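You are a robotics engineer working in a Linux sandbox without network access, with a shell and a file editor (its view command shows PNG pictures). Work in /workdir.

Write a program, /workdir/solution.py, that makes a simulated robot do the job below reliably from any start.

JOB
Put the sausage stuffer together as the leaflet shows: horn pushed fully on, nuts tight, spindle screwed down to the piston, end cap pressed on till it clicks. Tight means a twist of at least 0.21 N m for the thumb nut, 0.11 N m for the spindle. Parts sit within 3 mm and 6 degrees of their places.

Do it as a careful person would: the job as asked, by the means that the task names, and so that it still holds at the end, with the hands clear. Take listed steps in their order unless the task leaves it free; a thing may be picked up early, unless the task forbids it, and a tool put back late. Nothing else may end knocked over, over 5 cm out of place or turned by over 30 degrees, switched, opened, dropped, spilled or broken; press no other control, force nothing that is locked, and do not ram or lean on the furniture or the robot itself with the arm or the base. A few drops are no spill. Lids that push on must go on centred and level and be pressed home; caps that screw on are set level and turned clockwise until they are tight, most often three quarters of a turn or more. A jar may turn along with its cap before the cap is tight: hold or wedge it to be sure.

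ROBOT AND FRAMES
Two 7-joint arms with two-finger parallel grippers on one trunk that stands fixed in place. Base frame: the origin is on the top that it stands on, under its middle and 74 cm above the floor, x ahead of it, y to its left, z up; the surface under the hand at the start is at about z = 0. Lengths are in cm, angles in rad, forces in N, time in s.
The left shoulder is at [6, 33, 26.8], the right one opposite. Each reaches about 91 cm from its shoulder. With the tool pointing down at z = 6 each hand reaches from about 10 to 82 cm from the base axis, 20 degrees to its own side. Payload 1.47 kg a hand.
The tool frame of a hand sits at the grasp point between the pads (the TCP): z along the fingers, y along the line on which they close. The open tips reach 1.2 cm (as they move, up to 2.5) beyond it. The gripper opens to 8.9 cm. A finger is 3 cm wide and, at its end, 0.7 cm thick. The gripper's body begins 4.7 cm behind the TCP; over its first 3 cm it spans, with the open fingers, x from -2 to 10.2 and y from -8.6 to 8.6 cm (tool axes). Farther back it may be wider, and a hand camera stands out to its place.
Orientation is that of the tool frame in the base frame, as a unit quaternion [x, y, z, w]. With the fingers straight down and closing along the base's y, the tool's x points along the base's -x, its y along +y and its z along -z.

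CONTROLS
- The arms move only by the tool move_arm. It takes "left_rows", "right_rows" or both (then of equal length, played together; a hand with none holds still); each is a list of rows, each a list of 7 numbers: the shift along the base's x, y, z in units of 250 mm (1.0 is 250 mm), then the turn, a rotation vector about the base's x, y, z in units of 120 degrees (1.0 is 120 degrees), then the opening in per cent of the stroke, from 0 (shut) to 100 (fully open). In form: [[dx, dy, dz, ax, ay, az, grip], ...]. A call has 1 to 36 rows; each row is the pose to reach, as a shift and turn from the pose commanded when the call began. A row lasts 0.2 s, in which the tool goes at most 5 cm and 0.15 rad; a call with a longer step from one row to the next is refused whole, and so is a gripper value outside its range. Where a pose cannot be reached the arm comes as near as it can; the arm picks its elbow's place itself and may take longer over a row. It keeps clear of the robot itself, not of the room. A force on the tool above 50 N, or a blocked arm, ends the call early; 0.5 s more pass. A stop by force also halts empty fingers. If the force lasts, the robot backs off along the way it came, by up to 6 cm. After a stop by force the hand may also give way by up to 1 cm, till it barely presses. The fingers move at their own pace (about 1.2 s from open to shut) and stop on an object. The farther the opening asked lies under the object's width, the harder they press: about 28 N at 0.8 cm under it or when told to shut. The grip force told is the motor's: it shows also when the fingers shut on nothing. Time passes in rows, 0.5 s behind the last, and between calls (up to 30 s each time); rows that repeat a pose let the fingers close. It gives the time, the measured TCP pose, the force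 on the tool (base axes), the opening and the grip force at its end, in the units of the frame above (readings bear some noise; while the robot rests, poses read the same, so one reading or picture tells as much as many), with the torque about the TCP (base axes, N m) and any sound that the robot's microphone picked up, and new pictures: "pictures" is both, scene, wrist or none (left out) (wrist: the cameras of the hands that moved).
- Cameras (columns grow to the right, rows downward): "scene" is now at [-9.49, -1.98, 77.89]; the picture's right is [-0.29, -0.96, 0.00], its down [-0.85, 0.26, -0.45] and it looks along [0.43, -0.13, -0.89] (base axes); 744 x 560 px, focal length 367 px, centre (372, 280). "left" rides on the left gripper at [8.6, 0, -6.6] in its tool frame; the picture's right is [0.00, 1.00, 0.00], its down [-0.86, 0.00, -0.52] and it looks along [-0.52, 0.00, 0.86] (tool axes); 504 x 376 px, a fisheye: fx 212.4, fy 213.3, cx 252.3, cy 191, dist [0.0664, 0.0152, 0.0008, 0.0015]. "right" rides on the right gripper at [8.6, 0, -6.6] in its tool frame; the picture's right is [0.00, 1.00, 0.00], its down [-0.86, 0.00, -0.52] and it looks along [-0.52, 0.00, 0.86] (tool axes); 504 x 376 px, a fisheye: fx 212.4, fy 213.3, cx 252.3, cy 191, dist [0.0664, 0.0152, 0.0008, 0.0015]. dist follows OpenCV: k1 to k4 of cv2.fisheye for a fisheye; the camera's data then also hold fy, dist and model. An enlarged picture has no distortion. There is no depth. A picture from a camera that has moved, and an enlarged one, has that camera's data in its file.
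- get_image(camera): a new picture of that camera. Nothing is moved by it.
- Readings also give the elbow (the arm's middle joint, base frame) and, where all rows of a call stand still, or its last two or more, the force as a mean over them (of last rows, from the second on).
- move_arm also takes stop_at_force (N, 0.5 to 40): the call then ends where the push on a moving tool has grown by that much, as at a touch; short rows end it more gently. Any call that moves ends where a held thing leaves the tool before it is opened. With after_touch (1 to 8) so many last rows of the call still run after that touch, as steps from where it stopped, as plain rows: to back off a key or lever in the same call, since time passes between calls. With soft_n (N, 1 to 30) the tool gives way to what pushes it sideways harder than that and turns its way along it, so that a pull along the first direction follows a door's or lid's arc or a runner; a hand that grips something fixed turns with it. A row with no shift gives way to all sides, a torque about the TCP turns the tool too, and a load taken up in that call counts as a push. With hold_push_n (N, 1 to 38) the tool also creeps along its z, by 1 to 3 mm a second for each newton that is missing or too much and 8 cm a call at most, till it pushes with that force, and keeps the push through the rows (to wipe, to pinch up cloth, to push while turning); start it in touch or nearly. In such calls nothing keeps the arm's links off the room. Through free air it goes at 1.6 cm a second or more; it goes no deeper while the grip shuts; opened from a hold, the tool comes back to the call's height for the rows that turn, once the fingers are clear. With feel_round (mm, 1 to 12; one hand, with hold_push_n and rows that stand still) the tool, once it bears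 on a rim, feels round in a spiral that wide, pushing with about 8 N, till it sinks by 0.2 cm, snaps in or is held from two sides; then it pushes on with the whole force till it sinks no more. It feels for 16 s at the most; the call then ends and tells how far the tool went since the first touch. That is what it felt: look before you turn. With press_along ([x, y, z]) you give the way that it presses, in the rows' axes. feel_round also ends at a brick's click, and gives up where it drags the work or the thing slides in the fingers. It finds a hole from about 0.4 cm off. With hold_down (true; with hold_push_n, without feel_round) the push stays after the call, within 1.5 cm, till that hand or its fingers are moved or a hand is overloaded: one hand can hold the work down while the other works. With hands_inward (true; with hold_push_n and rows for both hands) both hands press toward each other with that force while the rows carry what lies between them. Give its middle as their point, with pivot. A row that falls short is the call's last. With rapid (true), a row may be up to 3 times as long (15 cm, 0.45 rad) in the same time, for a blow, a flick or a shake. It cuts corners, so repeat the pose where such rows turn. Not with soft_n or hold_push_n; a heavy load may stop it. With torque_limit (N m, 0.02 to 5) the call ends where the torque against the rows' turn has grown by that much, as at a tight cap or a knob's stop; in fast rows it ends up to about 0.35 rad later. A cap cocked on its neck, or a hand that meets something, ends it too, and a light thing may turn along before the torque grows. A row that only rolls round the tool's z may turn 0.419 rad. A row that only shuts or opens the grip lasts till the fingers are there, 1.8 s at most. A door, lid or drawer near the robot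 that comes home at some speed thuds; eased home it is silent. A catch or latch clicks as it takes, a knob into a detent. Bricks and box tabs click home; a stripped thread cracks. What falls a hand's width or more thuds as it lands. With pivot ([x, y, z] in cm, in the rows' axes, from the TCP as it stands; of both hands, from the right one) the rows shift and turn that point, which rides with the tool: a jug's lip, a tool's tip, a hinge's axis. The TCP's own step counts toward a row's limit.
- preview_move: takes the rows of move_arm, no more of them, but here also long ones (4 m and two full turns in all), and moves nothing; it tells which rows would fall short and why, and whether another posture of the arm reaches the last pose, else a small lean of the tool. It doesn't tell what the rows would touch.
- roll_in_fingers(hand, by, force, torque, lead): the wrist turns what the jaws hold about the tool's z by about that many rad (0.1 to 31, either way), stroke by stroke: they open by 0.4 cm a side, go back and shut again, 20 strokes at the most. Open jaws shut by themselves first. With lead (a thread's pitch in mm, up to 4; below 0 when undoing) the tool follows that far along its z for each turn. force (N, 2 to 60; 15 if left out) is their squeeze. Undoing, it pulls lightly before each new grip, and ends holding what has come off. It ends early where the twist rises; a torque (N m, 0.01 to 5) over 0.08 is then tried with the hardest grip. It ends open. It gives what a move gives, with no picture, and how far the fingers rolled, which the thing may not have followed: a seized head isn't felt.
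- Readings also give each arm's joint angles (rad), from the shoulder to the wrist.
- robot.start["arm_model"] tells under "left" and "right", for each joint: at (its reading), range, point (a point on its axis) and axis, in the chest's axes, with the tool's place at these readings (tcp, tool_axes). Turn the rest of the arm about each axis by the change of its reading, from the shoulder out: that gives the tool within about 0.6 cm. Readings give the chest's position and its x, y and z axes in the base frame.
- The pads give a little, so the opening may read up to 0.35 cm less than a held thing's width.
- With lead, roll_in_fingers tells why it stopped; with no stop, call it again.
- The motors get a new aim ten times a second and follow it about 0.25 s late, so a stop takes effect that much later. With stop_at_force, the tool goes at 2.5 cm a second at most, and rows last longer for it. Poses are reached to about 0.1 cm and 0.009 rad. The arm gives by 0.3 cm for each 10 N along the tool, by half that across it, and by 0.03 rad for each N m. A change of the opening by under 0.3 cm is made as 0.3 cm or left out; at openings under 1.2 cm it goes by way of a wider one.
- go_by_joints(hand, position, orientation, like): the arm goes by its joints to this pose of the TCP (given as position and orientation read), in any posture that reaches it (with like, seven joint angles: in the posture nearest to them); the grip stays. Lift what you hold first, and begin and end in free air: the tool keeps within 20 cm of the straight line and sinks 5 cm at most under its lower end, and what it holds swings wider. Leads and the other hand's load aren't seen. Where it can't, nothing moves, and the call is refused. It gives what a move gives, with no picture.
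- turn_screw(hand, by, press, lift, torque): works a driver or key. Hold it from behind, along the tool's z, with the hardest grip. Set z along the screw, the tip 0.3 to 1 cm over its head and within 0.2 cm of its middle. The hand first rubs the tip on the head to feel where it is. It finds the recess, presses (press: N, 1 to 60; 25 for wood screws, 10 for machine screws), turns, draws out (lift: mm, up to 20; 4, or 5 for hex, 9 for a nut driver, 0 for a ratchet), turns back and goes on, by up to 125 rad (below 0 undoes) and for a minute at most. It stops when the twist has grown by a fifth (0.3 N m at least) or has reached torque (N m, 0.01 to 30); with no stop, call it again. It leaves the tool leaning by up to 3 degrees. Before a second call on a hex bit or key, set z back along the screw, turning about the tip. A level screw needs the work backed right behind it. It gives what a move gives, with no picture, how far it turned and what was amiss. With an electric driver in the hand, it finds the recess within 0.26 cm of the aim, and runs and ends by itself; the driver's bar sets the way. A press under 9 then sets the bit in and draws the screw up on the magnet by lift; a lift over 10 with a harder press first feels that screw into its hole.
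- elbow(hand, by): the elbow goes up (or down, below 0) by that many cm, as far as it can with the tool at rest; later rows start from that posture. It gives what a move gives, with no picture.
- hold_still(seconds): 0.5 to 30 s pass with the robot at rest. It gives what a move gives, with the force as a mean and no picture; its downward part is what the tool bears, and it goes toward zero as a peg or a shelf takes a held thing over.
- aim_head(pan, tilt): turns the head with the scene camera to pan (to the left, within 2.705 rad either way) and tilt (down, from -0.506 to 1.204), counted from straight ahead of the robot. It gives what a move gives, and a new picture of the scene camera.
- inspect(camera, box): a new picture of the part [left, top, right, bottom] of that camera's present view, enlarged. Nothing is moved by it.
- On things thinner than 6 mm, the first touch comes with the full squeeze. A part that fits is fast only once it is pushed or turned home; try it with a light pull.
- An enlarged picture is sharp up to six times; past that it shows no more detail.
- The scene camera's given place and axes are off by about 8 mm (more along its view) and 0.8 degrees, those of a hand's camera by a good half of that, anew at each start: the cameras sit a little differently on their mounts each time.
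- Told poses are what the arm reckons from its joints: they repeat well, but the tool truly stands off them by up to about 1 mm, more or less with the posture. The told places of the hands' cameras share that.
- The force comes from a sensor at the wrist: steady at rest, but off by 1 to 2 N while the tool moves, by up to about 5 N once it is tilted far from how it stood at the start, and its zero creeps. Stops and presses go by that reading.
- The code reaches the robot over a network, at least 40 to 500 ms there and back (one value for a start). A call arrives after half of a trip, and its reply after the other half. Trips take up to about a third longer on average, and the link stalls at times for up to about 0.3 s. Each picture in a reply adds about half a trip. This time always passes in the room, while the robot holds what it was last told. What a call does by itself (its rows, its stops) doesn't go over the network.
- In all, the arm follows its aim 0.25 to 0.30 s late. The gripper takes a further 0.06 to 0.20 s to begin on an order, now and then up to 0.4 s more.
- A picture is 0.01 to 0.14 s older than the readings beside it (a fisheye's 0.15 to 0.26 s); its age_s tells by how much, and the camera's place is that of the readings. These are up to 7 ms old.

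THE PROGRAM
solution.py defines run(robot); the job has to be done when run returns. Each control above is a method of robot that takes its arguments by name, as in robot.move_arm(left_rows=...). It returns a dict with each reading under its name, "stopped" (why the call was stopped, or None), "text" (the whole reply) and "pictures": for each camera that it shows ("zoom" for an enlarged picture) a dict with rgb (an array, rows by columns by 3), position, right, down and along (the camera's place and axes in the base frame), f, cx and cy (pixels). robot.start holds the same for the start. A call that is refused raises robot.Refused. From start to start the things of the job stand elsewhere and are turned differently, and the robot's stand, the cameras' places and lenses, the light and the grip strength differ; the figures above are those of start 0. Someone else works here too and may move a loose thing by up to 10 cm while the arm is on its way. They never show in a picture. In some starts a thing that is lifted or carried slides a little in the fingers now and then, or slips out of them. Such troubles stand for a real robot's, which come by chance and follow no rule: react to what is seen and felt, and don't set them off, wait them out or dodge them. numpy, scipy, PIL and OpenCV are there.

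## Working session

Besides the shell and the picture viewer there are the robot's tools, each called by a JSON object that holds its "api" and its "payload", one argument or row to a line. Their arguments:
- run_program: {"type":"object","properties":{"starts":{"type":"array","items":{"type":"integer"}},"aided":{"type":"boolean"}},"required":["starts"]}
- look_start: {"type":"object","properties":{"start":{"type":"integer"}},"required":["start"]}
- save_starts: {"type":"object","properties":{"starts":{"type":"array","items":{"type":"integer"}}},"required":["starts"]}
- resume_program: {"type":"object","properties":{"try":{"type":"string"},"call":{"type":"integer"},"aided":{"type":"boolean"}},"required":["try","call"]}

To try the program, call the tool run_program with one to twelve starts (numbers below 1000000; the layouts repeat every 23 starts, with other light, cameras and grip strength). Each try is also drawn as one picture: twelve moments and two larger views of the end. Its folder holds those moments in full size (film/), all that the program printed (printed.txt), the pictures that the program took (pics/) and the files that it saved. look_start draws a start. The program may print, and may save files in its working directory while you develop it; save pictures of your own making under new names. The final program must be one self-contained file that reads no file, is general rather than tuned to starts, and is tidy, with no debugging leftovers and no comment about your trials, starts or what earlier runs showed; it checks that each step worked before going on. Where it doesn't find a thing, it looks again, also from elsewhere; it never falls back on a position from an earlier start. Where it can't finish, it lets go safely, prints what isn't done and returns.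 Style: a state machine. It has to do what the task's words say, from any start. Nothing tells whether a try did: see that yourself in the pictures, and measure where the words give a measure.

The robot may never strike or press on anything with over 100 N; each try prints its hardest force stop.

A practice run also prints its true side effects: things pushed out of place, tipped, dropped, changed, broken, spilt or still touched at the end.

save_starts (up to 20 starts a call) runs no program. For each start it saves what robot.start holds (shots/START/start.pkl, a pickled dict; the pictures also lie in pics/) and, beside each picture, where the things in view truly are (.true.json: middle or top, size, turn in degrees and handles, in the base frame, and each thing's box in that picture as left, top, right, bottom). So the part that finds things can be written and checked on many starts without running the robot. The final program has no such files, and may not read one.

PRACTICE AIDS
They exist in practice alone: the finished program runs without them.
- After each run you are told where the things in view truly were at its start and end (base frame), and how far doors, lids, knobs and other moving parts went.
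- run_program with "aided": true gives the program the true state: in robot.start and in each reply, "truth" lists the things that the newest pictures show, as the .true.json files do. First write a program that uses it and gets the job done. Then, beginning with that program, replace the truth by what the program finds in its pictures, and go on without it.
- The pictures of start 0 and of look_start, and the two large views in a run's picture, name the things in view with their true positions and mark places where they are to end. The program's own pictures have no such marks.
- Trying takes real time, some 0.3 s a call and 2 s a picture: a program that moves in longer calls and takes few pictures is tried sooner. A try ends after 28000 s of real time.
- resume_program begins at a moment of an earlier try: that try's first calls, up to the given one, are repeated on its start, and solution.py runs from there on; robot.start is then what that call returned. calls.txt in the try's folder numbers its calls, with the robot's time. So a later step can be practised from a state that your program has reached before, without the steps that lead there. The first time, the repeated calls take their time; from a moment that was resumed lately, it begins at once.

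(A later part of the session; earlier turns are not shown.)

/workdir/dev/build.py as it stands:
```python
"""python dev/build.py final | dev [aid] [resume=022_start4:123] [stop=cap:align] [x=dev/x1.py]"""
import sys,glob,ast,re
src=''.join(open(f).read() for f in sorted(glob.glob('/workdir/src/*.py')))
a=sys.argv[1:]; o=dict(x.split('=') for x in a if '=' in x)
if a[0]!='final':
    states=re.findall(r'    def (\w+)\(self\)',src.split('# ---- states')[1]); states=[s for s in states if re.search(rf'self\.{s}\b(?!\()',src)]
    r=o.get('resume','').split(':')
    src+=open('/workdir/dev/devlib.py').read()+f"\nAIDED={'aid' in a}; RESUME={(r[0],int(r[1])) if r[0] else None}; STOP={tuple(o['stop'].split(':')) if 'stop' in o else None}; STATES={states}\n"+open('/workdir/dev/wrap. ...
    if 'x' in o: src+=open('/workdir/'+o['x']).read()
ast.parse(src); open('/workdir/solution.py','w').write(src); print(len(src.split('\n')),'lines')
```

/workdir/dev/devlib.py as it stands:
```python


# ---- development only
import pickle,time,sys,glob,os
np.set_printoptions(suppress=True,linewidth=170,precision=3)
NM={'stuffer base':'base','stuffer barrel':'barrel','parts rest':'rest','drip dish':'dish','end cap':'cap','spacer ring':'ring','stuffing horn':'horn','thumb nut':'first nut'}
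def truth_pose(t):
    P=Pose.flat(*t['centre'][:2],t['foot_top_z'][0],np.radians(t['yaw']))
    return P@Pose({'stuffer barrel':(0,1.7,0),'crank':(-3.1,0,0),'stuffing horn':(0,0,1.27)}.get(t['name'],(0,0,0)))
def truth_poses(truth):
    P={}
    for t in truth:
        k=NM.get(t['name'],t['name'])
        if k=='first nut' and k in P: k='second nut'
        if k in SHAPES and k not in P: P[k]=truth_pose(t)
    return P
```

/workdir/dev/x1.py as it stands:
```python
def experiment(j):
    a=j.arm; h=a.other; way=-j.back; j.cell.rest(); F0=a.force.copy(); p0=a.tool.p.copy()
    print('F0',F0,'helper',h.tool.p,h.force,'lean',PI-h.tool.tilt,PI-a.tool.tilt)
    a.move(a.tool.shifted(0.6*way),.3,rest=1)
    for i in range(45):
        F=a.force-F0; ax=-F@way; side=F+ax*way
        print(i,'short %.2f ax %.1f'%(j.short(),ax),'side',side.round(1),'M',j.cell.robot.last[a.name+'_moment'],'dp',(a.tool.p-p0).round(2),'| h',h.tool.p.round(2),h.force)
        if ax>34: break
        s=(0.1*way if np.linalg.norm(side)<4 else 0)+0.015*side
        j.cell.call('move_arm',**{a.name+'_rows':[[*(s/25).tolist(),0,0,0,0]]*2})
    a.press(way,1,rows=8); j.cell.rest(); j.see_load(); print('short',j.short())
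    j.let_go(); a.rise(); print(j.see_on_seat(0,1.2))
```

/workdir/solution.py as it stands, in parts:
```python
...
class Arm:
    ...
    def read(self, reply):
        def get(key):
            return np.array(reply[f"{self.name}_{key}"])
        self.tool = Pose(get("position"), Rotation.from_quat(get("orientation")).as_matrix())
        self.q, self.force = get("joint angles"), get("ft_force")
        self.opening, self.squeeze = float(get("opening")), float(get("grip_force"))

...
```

```bash
cd /workdir; grep -c "is put together" /tmp/m_all.txt; tail -5 /tmp/m_all.txt; pgrep -af mock; wc -l solution.py; ls old | tail -5
```

```text
16
== 15
   hunt dish right px [279. 114.] dist 33.0 hidden [False]
   hunt first nut right px [229.  95.] dist 33.0 hidden [False]
The stuffer is put together.
   15 dish:r/0.50(c4) dish:r barrel:r horn:r [put cinf] horn:l/0.29 piston:l crossb:r first :l second:r spindl:r ring:r crank:r cap:r legs 87 cpu 24
2317 solution.py
final_043.py
final_044.py
final_049.py
final_053.py
src_v1
```

```bash
cd /workdir; grep -n "def rate" -A60 src/e_arm.py | head -150; grep -n -i "leaflet" src/*.py | head -40
```

```text
85:    def rate(self, ways, opening, solids, spin=False, beside=None):
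86-        """For each way (a few tool poses in a row) its cost and its best postures; no way through costs inf.
87-        With `spin`, the hand also has to be free to roll all round at the last pose; `beside` is the room that
88-        the other arm takes meanwhile."""
89-        leaning = np.array([tool_lean(way[-1]) for way in ways])
90-        keys = np.array([np.r_[way[0].p, way[-1].p, way[-1].R.ravel()] for way in ways]).round(3) + 0.0
91-        _, first, same = np.unique(keys, axis=0, return_index=True, return_inverse=True)
92-        ways, same = [ways[i] for i in first], same.ravel()
93-
94-        def stacked(k):
95-            return (np.repeat([way[k].p for way in ways], len(SWIVELS), 0),
96-                    np.repeat([way[k].R for way in ways], len(SWIVELS), 0))
97-
98-        q, found = self.chain.postures(*stacked(0), np.tile(SWIVELS, len(ways)))
99-        postures = [q]
100-        for k in range(1, len(ways[0])):
101-            q, reached = self.chain.solve(q, *stacked(k), rounds=7)
102-            postures.append(q)
103-            found &= reached
104-        rolled = [np.c_[q[:, :6], np.full(len(q), roll)] for roll in np.linspace(-2.9, 2.9, 12)] if spin else []
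105-        surroundings = gripper_balls(opening), Solids(solids), beside or self.other.column(), 0.8
106-        safety = np.where(found & np.repeat(leaning[first] < 1.0, len(SWIVELS)), 1.5, 0.0)
107-        for q in postures[::-1] + rolled:
108-            alive = safety >= LEAST_SAFETY
109-            if alive.any():
110-                safety[alive] = np.minimum(safety[alive], self.safety(q[alive], *surroundings).min(1))
111-        cost = 10 * (1.5 - safety) + np.abs(postures[0][:, 2]) + 0.2 * np.abs(postures[0] - self.q).sum(1)
112-        cost = np.where(safety >= LEAST_SAFETY, cost, np.inf).reshape(len(ways), -1)
113-        best = cost.argmin(1) + np.arange(len(ways)) * len(SWIVELS)
114-        return cost.min(1)[same] + 6 * leaning, np.stack(postures, 1)[best][same]
115-
116-    def parks(self):
117-        """Postures that hold the hand high over the arm's own foot."""
118-        return np.array([[azimuth, lean, 0, bend, 0, 2.0, self.q[6].clip(-2.8, 2.8)]
119-                         for azimuth in np.linspace(-2.8, 2.8, 17) for lean, bend in PARKS])
120-
121-    def route(self, goal, solids):
122-        """A list of postures that leads to the goal, high over the table and clear of everything. Two trees of
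123-        paths grow from the ends toward random postures, ever farther from the straight way, until they meet."""
124-        centres, radii = self.other.body()
125-        surroundings = self.in_tool(), Solids(solids), (centres, radii + 1.5), 2.5, self.upright, CRUISE - 2.5
126-        ends = np.array([self.q, goal])
127-        at_ends = self.safety(ends, *surroundings)
128-        gain = 0.7 + 2 * np.maximum(-1 - at_ends, 0)        # safety that a path has to win for each rad from an end
129-
130-        def reach(a, b, wanted):
131-            way = np.linspace(a, b, 2 + int(np.abs(b - a).max() / 0.03))
132-            near_ends = at_ends - 0.15 + gain * np.abs(way[:, None] - ends).max(2, keepdims=True)
133-            blocked = np.flatnonzero(np.any(self.safety(way, *surroundings) < np.minimum(near_ends.min(1), wanted), 1))
134-            return way[max(blocked[0] - 4, 0)] if len(blocked) else b
135-
136-        dice, trees = np.random.default_rng(self.cell.calls), ([[ends[0]]], [[ends[1]]])
137-        for attempt in range(900):
138-            wanted, spread = np.interp(attempt, (300, 900), (1.0, 0.6)), min(attempt / 100, 0.8)
139-            shares = dice.uniform(-0.3, 1.3, 3).clip(0, 1)[[0, 1, 1, 1, 1, 1, 2]]
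140-            target = ends[0] + shares * (ends[1] - ends[0]) + spread * dice.normal(size=5) @ BENDS if attempt else goal
141-            for tree in trees[::-1 if attempt % 2 else 1]:
142-                path = min(tree, key=lambda path: np.linalg.norm((path[-1] - target)[:6]))
143-                target = reach(path[-1], target, wanted)
144-                tree.append(path + [target])
145-            if trees[0][-1][-1] is trees[1][-1][-1]:
src/a_geometry.py:1:"""Puts the sausage stuffer together in the leaflet's order.
src/c_parts.py:91:LEAFLET_FACE = Pose((0, -1.98, 13.25), turn(vec(PI / 3, 0, 0)))
src/c_parts.py:92:LEAFLET = Shape([moved(LEAFLET_FACE, polygon(rectangle(21, 15.3), 0, 30))],
src/c_parts.py:93:                placed(LEAFLET_FACE, [box((-21, 21), (-15.3, 15.3), (-7, 0))]) + [box((-21, 21), (3, 9.7), (0, 15))],
src/c_parts.py:94:                2 * PI, light=LEAFLET_FACE @ np.r_[line((-23, -14.3, 0), (23, -14.3, 0), 6)[0],
src/c_parts.py:103:          "rest": REST, "leaflet": LEAFLET}
src/f_scene.py:80:        """Takes the base's exact pose. The head can then be set right by it, and the leaflet be measured anew."""
src/f_scene.py:83:        self.lost["leaflet"] = None
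src/f_scene.py:196:        unknown = [] if "leaflet" in self.poses else [box((-150, 150), (-150, 150), (0, 24))]
src/f_scene.py:220:        self.detect(picture, maps, cell.patches, ["leaflet"])
src/g_job.py:381:        if scene.lost.keys() & {"base", "leaflet"}:
src/g_job.py:382:            raise Trouble("the base and the leaflet don't both show")
```

```bash
cd /workdir; sed -n 1,84p src/e_arm.py; sed -n 180,200p src/f_scene.py; cat src/d_kinematics.py | sed -n 1,140p
```

```text
# ---------------------------------------------------------------------- arms

class Trouble(Exception):
    """A step did not go as planned."""


SWIVELS = vec(0.0, -0.35, 0.35, -0.7, 0.7, -1.1, 1.1)
PARKS = (-0.9, 2.0), (-0.4, 1.0), (-0.1, 0.7)       # lean of the upper arm, bend of the elbow
BENDS = vec([1, 0, 0, 0, 0, 0, 0], [0, 0.6, 0, 0, 0, -0.6, 0], [0, 0, 0, 0.6, 0, -0.6, 0], [-0.7, 0, 0.7, 0, 0, 0, 0],
            [0, 0, 0, 0, 0, 0, 1])      # changes of posture that keep the hand about upright
MAST = [drum(4.2, 0, 62), drum(6.0, 0, 2), box((-6, 6.8), (-2.4, 2.4), (9.5, 10.6)), box((-16, 2), (-8, 8), (62, 90)),
        box((-60, 0), (-3, 3), (0, 62))]
CRUISE = 13.0
TABLE_TOP = box((-150, 150), (-150, 150), (-10, 0))
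LEAST_SAFETY = 0.5
FINEST = 38.0       # pixels to the centimetre; finer pictures show knurls and bevels that the outlines leave out


class Arm:
    """Readings, clearance and motion of one arm. A safety is a clearance in units of the one that is wanted."""

    def __init__(self, cell, name):
        start = cell.robot.start
        self.cell, self.name = cell, name
        self.chain = Chain(start["arm_model"][name], np.array(start["chest position"]), 1 if name == "right" else -1)
        self.read(start)
        self.grip = self.opening
        self.load = np.zeros((0, 4))     # spheres in the tool frame round what the hand holds
        self.upright = np.zeros(3)       # the axis of a load that is to be carried upright, in the tool frame
        self.lens = start["pictures"][name]
        self.eye = self.tool.inverse() @ Picture(self.lens).told
        self.mount = np.zeros(6)

    def read(self, reply):
        def get(key):
            return np.array(reply[f"{self.name}_{key}"])
        self.tool = Pose(get("position"), Rotation.from_quat(get("orientation")).as_matrix())
        self.q, self.force = get("joint angles"), get("ft_force")
        self.opening, self.squeeze = float(get("opening")), float(get("grip_force"))

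    @property
    def other(self):
        return self.cell.arms["left" if self.name == "right" else "right"]

    @property
    def camera(self):
        return (self.tool @ self.eye).nudged(self.mount)

    def in_tool(self):
        return np.concatenate([gripper_balls(self.opening), self.load])

    def height(self):
        return lowest(self.tool, self.in_tool())

    def body(self, q=None):
        return joined(self.chain.balls(self.q[None] if q is None else q, self.in_tool()))

    def swept(self, postures, opening):
        """The room that the arm takes in all of these postures."""
        centres, radii = joined(self.chain.balls(postures, gripper_balls(opening)))
        return centres.reshape(1, -1, 3), np.tile(radii, len(centres))

    def column(self):
        """The part of the arm that no posture moves aside."""
        centres, radii = self.body()
        return np.r_[centres[0, :5], self.chain.points[1:2]][None], np.r_[radii[:5], 5.7]

    def safety(self, q, in_tool, things, other, margin, upright=np.zeros(3), floor=-10.0):
        """How safe each posture is in each of eight respects; the hand wants `margin` from things and `floor`."""
        near, middle, hand = self.chain.balls(q, in_tool)
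        centres, radii = joined([(near[0][:, 5:], near[1][5:]), middle, hand])
        upper_arm, forearm = (middle[0][:, :2], middle[1][:2]), (middle[0][:, -2:], middle[1][-2:])
        return np.stack([
            (gap_between(hand, joined([near, upper_arm])) - 1.6) / 1.6,
            gap_between(forearm, near) / 1.0,
            (gap_between((centres, radii), other) - 1.6) / 1.6,
            (self.cell.room.distance(centres) - radii).min(1) / 2.0,
            (things.distance(hand[0]) - hand[1]).min(1) / margin,
            (hand[0][..., 2] - hand[1] - floor).min(1) / margin,
            (self.chain.slack(q) - 0.01) / 0.08,
            1.5 - 2 * np.linalg.norm((self.chain.forward(q)[3] @ upright)[:, :2], axis=1)], 1)

        centre = (picture.centre + 0.5 - low) * zoom
        for corner in product(*(np.linspace(a, max(a, b - side), int(np.ceil((b - a) / (side - 4))))
                                for a, b, side in zip(low, high, tile))):
            corner = np.minimum(corner, picture.size - tile).astype(int)
            part = Picture(self.cell.zoom("scene", corner, corner + tile))
            scale = zoom * picture.f / part.f
            onto = np.c_[scale * np.eye(2), centre - 0.5 - scale * part.centre]
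            cv2.warpAffine(part.rgb, onto, rgb.shape[1::-1], rgb, borderMode=cv2.BORDER_TRANSPARENT)
        return Picture({**whole, "rgb": rgb, "f": zoom * whole["f"], "cx": centre[0], "cy": centre[1]})

    def clear_view(self):
        cell = self.cell
        if cell.table is None:
            whole = cell.call("aim_head", pan=0.0, tilt=1.2)["pictures"]["scene"]
            cell.head = np.array(whole["position"])
            cell.set_table(find_table(Picture(whole)))
        unknown = [] if "leaflet" in self.poses else [box((-150, 150), (-150, 150), (0, 24))]
        for arm in cell.arms.values():
            arm.park(self.solids() + cell.counter + unknown)

    def set_head_right(self, picture):


# ---------------------------------------------------------------- kinematics

def gripper_balls(opening):
    """Spheres (x, y, z, radius) in the tool frame that fill out the gripper."""
    tip, half = finger_reach(opening), opening / 2
    balls = []
    for side in (-1, 1):
        for x in (-1.15, 0, 1.15):
            balls.append((x, side * (half + 0.35), tip - 0.38, 0.38))
        for x in (-0.9, 0.9):
            balls += [(x, side * (half + 0.65), tip - up, 0.68) for up in (1.5, 2.5, 3.5)]
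        balls += [(0, side * (half + 1.4), tip - 4.4, 1.3), (0, side * (half + 2.8), tip - 5.5, 1.0),
                  (0, side * (half + 4.0), tip - 6.5, 1.0), (0, side * (half + 3.4), tip - 7.8, 1.0),
                  (0, side * 3.2, -6.8, 2.2), (0, side * 2.3, -9.5, 3.1), (-4.3, side * 0.9, -9.0, 1.4)]
        balls += [(8.6, side * 1.0, z, 1.7) for z in (-6.4, -8.2)]
    balls += [(0, 0, -6.8, 2.2), (-4.0, 0, -11.0, 2.0), (5.5, 0, -10.8, 1.4), (0, 0, -13.0, 4.4)]
    return np.array(balls, float)


def lowest(tool, balls):
    return np.min((tool @ balls[:, :3])[:, 2] - balls[:, 3])


def gripper_screens(opening):
    """The fingers and the palm in the tool frame, as they hide things from the hand's camera."""
    tip, half = finger_reach(opening), opening / 2
    return [box((-2.2, 2.2), (-4.2, 4.2), (-12, -4.4))] + [
        box((-1.6, 1.6), sorted((side * half, side * (half + thick))), (tip - 9, tip - back))
        for side in (-1, 1) for thick, back in ((0.9, -0.1), (1.5, 0.8), (4.5, 3.8))]


class Chain:
    """One arm's joints and a coarse model of its links. Postures come in rows of seven angles."""

    def __init__(self, model, chest, side):
        self.side = side
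        self.zero = np.array(model["at"])
        self.low, self.high = np.array(model["range"]).T
        self.points = np.array(model["point"]) + chest
        self.axes = unit(np.array(model["axis"]))
        self.tcp = np.array(model["tcp"]) + chest
        self.tool = turn(turn_of(np.array(model["tool_axes"]).T))
        self.foot = self.points[0] * vec(1, 1, 0)

    def forward(self, q):
        """Joint points, joint axes, TCP and tool axes."""
        R = np.tile(np.eye(3), (len(q), 1, 1))
        t = np.zeros((len(q), 3))
        points, axes = [], []
        for i, (point, axis) in enumerate(zip(self.points, self.axes)):
            points.append(R @ point + t)
            axes.append(R @ axis)
            R = R @ turn((q[:, i] - self.zero[i])[:, None] * axis)
            t = points[-1] - R @ point
        return np.stack(points, 1), np.stack(axes, 1), R @ self.tcp + t, R @ self.tool

    def pose(self, q):
        _, _, p, R = self.forward(q[None])
        return Pose(p[0], R[0])

    def solve(self, q, p, R, rounds=14):
        """Postures near q, with the same elbow swivel (joint 3), at these tool poses; and which of them exist."""
        q = np.array(q, float)
        free = [0, 1, 3, 4, 5, 6]
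        for _ in range(rounds):
            points, axes, at, has = self.forward(q)
            error = np.concatenate([(p - at) / 30, turn_of(R @ has.transpose(0, 2, 1))], 1)
            J = np.concatenate([np.cross(axes, at[:, None] - points) / 30, axes], 2)[:, free]
            step = np.linalg.solve(J @ J.transpose(0, 2, 1) + 1e-4 * np.eye(6), J @ error[..., None])[..., 0]
            q[:, free] += step / np.maximum(1, np.abs(step).max(1, keepdims=True) / 0.5)
        return q, np.abs(error).max(1) < 2e-3

    def postures(self, p, R, swivel):
        """Elbow-up postures at tool poses, each with its elbow swivel; and which of them exist."""
        wrist = p - 25 * R[:, :, 2] - self.foot
        azimuth = self.side * np.arctan2(wrist[:, 1], wrist[:, 0])
        seeds = np.tile(vec(0, -0.2, 0, 2.2, 0, 1.0, 0), (len(p), 1))
        seeds[:, 0], seeds[:, 2] = azimuth - 0.8 * swivel, swivel
        seeds[:, 6] = azimuth - self.side * np.arctan2(-R[:, 0, 1], R[:, 1, 1]) + PI
        q, found = self.solve(seeds, p, R)
        q[:, 6] = wrap(q[:, 6])
        return q, found

    def slack(self, q):
        """How far each posture is from its nearest joint stop."""
        return np.minimum(q - self.low, self.high - q).min(-1)

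    def balls(self, q, in_tool):
        """Spheres of the trunk end, of the elbow and forearm, and of the hand: centres and radii of each group."""
        points, axes, p, R = self.forward(q)
        shoulder, upper, elbow, wrist, flange = (points[:, i] for i in (1, 2, 3, 4, 6))
        up, back = unit(upper - shoulder), -R[:, :, 2]
        fore = axes[:, 4] * np.sign(np.sum(axes[:, 4] * (wrist - elbow), 1))[:, None]
        hinge, bend, twist = (self.side * axes[:, i] for i in (1, 3, 5))
        corner = wrist - 34.2 * fore
        near = [(shoulder - drop * UP, 5.0) for drop in (25, 20.5, 16, 11, 6)]
        near += [(shoulder + out * hinge + rise * up, 4.9)
                 for out, rise in ((-1.5, 0), (4, 0), (9, 0), (9, 5.5), (9, 11), (4, 11.5), (-1, 12))]
        middle = [(shoulder + 18 * up, 4.8), (upper - 4 * up, 4.8), (wrist - 6 * fore - 5 * twist, 3.6)]
        middle += [(joint + out * bend, 4.4) for joint in (elbow, corner) for out in (1.5, -3.5, -8.3)]
        middle += [(wrist - behind * fore, 4.3) for behind in (28, 22, 17, 12)]
        hand = [(wrist - 5 * twist, 4.0), (wrist, 4.2), (flange + 10 * back, 4.4), (flange + 4 * back, 4.2)]
        groups = [(np.stack([c for c, _ in group], 1), np.array([r for _, r in group]))
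                  for group in (near, middle, hand)]
        carried = p[:, None] + in_tool[:, :3] @ R.transpose(0, 2, 1)
        groups[2] = np.concatenate([groups[2][0], carried], 1), np.r_[groups[2][1], in_tool[:, 3]]
        return groups


def gap_between(a, b):
    """Least gap between two groups of spheres, for each posture."""
    squares = (a[0] ** 2).sum(2)[:, :, None] + (b[0] ** 2).sum(2)[:, None] - 2 * a[0] @ b[0].transpose(0, 2, 1)
    return (np.sqrt(np.maximum(squares, 0)) - a[1][:, None] - b[1]).min((1, 2))


def joined(groups):
    return np.concatenate([c for c, _ in groups], 1), np.concatenate([r for _, r in groups])


def screened(eye, points, spheres):
    """For each posture, which points lie behind its spheres as seen from the eye."""
    centres, radii = spheres[0] - eye, spheres[1]
    rays, lengths = unit(points - eye), np.linalg.norm(points - eye, axis=1)
    behind = np.zeros((len(centres), len(points)), bool)
    for centre, radius in zip(centres.transpose(1, 0, 2), radii):
        along = centre @ rays.T
        behind |= ((centre ** 2).sum(1)[:, None] - along ** 2 < radius ** 2) & (along > 0) & (along < lengths)
    return behind
```

```bash
cd /workdir; grep -n "solids" src/*.py | head -60; sed -n 86,104p src/c_parts.py
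```

```text
src/a_geometry.py:130:def placed(pose, solids):
src/a_geometry.py:131:    return [(pose @ own, half, radius) for own, half, radius in solids]
src/b_pictures.py:128:    """A rigid thing: the edges that show from above, the solids that fill it, the turn about its z after which it
src/b_pictures.py:134:    def __init__(self, edges, solids, period=0.0, sides=(), **marks):
src/b_pictures.py:135:        self.edges, self.solids, self.period, self.sides = edges, solids, period, list(sides)
src/b_pictures.py:146:                             for own, half, radius in placed(Pose(R=R), self.solids)), R)
src/b_pictures.py:163:        super().__init__([], [solid for shape, pose in members for solid in placed(pose, shape.solids)], 2 * PI)
src/b_pictures.py:189:            tops = np.argmax(Solids(self.solids).distance(columns) < 0.05, 1)
src/b_pictures.py:196:def hidden(points, eye, solids):
src/b_pictures.py:200:    return Solids(solids).distance(points[:, None] + steps[..., None] * unit(to_eye)[:, None]).min(1) < -0.03
src/b_pictures.py:203:def covered(picture, points, solids, margin):
src/b_pictures.py:206:    for pose, half, radius in solids:
src/b_pictures.py:222:    shown &= ~hidden(world, camera.p, placed(pose, shape.solids) + list(screens))
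src/b_pictures.py:361:    marks = {colour: points[~hidden(points, pose.p + 200 * UP, placed(pose, shape.solids))]
src/b_pictures.py:371:        shown &= ~hidden(points, picture.camera.p, placed(pose, shape.solids) + screens)
src/e_arm.py:85:    def rate(self, ways, opening, solids, spin=False, beside=None):
src/e_arm.py:105:        surroundings = gripper_balls(opening), Solids(solids), beside or self.other.column(), 0.8
src/e_arm.py:121:    def route(self, goal, solids):
src/e_arm.py:125:        surroundings = self.in_tool(), Solids(solids), (centres, radii + 1.5), 2.5, self.upright, CRUISE - 2.5
src/e_arm.py:186:    def go(self, goal, solids):
src/e_arm.py:190:        if not any(self.follow(self.route(goal, solids), leg) for leg in legs):
src/e_arm.py:193:    def park(self, solids, other_postures=None):
src/e_arm.py:197:        safety = self.safety(ways, self.in_tool(), Solids(solids), self.other.column(), 2.5).min(1).reshape(-1, len(q))
src/e_arm.py:208:                    self.go(goal, solids)
src/f_scene.py:44:    def solids(self, *skip):
src/f_scene.py:46:                for solid in placed(pose, SHAPES[name].solids)]
src/f_scene.py:51:    def known_solids(self):
src/f_scene.py:52:        return self.solids(*(name for name in self.poses if self.carrier(name) in self.lost))
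src/f_scene.py:90:        room = np.minimum(Solids(self.solids(name)).distance(points + UP), cell.room.distance(points) - 10).min(2)
src/f_scene.py:133:        others = Solids(self.known_solids())
src/f_scene.py:134:        return (others.distance(Solids(placed(pose, shape.solids)).centre).min() > 0.1
src/f_scene.py:143:                | covered(picture, points, self.known_solids() + screens, margin))
src/f_scene.py:152:            others = self.known_solids() + screens
src/f_scene.py:163:                    and colour_match(picture, maps, shape, pose, self.known_solids() + screens) > least):
src/f_scene.py:198:            arm.park(self.solids() + cell.counter + unknown)
src/f_scene.py:225:            free = Solids(self.known_solids()).distance(cell.spots) > 1.5
src/g_job.py:53:        return self.scene.solids(*skip) + self.cell.counter
src/g_job.py:58:        screens = self.scene.solids(*skip) + self.arm.screens() + (self.arm.other.screens() if self.bracing else [])
src/g_job.py:60:            screens += placed(self.arm.tool @ self.held, self.step.shape.solids)
src/g_job.py:67:        points = points[~hidden(points, eye, screens + placed(poses[0], shape.solids))]
src/g_job.py:203:            screens = (self.scene.solids(step.name) + placed(tool, gripper_screens(step.grip.width))
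src/g_job.py:204:                       + placed(tool @ self.held, step.shape.solids))
src/g_job.py:339:        part, things = Solids(placed(pose, step.shape.solids)), self.obstacles(step.name)
src/g_job.py:451:                            (12, 8, 5, 3, 2.5, 2.5), self.scene.solids("base"))
REST = Shape([polygon(rectangle(6, 5), 0.8, 12), moved(Pose((3.5, 0, 0)), polygon(rectangle(1.8, 1.8), 3.2, 6))],
             [box((-6, 6), (-5, 5), (0, 0.8)), box((1.7, 5.3), (-1.8, 1.8), (0, 3.2))]
             + [box(x, y, (0, 2.5)) for x, y in (((-5.15, -4.4), (2.45, 3.25)), ((-1.6, -0.85), (2.45, 3.25)),
                                                 ((-5.15, -3.85), (-3.45, -2.65)), ((-2.15, -0.85), (-3.45, -2.65)))],
             wood=list(product((-5.7, -0.3, 0.7, 5.7), (-4.5, -1, 4.5), [0.8])))
LEAFLET_FACE = Pose((0, -1.98, 13.25), turn(vec(PI / 3, 0, 0)))
LEAFLET = Shape([moved(LEAFLET_FACE, polygon(rectangle(21, 15.3), 0, 30))],
                placed(LEAFLET_FACE, [box((-21, 21), (-15.3, 15.3), (-7, 0))]) + [box((-21, 21), (3, 9.7), (0, 15))],
                2 * PI, light=LEAFLET_FACE @ np.r_[line((-23, -14.3, 0), (23, -14.3, 0), 6)[0],
                                                   list(product((-20, 20), (-14, -11, -8), [0]))],
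                wood=np.r_[line((-23, -11.3, 0), (23, -11.3, 0), 6)[0],
                           list(product((-22.5, 22.5), (-9.5, -8, -6), [0]))])
TABLE_HALF = 39.0, 60.0
TABLE = Shape([polygon(rectangle(*TABLE_HALF), 0, 60)], [])

SHAPES = {"base": BASE, "dish": DISH, "barrel": BARREL, "horn": HORN, "piston": PISTON, "crossbar": CROSSBAR,
          "first nut": NUT, "second nut": NUT, "spindle": SPINDLE, "ring": RING, "crank": CRANK, "cap": CAP,
          "rest": REST, "leaflet": LEAFLET}
```

```bash
cd /workdir; cp solution.py /tmp/before.py; python dev/build.py final; cmp solution.py /tmp/before.py && echo same; cp solution.py old/final_056.py; rm -rf /tmp/src_056; cp -r src /tmp/src_056; python -m pyflakes solution.py 2>/dev/null | head; python -c "import ast,sys;ast.parse(open('solution.py').read());print('ok')"; grep -n "open(\|pickle\|log.txt" solution.py | head; awk 'length>120' solution.py | wc -l
```

```text
2318 lines
same
ok
0
```

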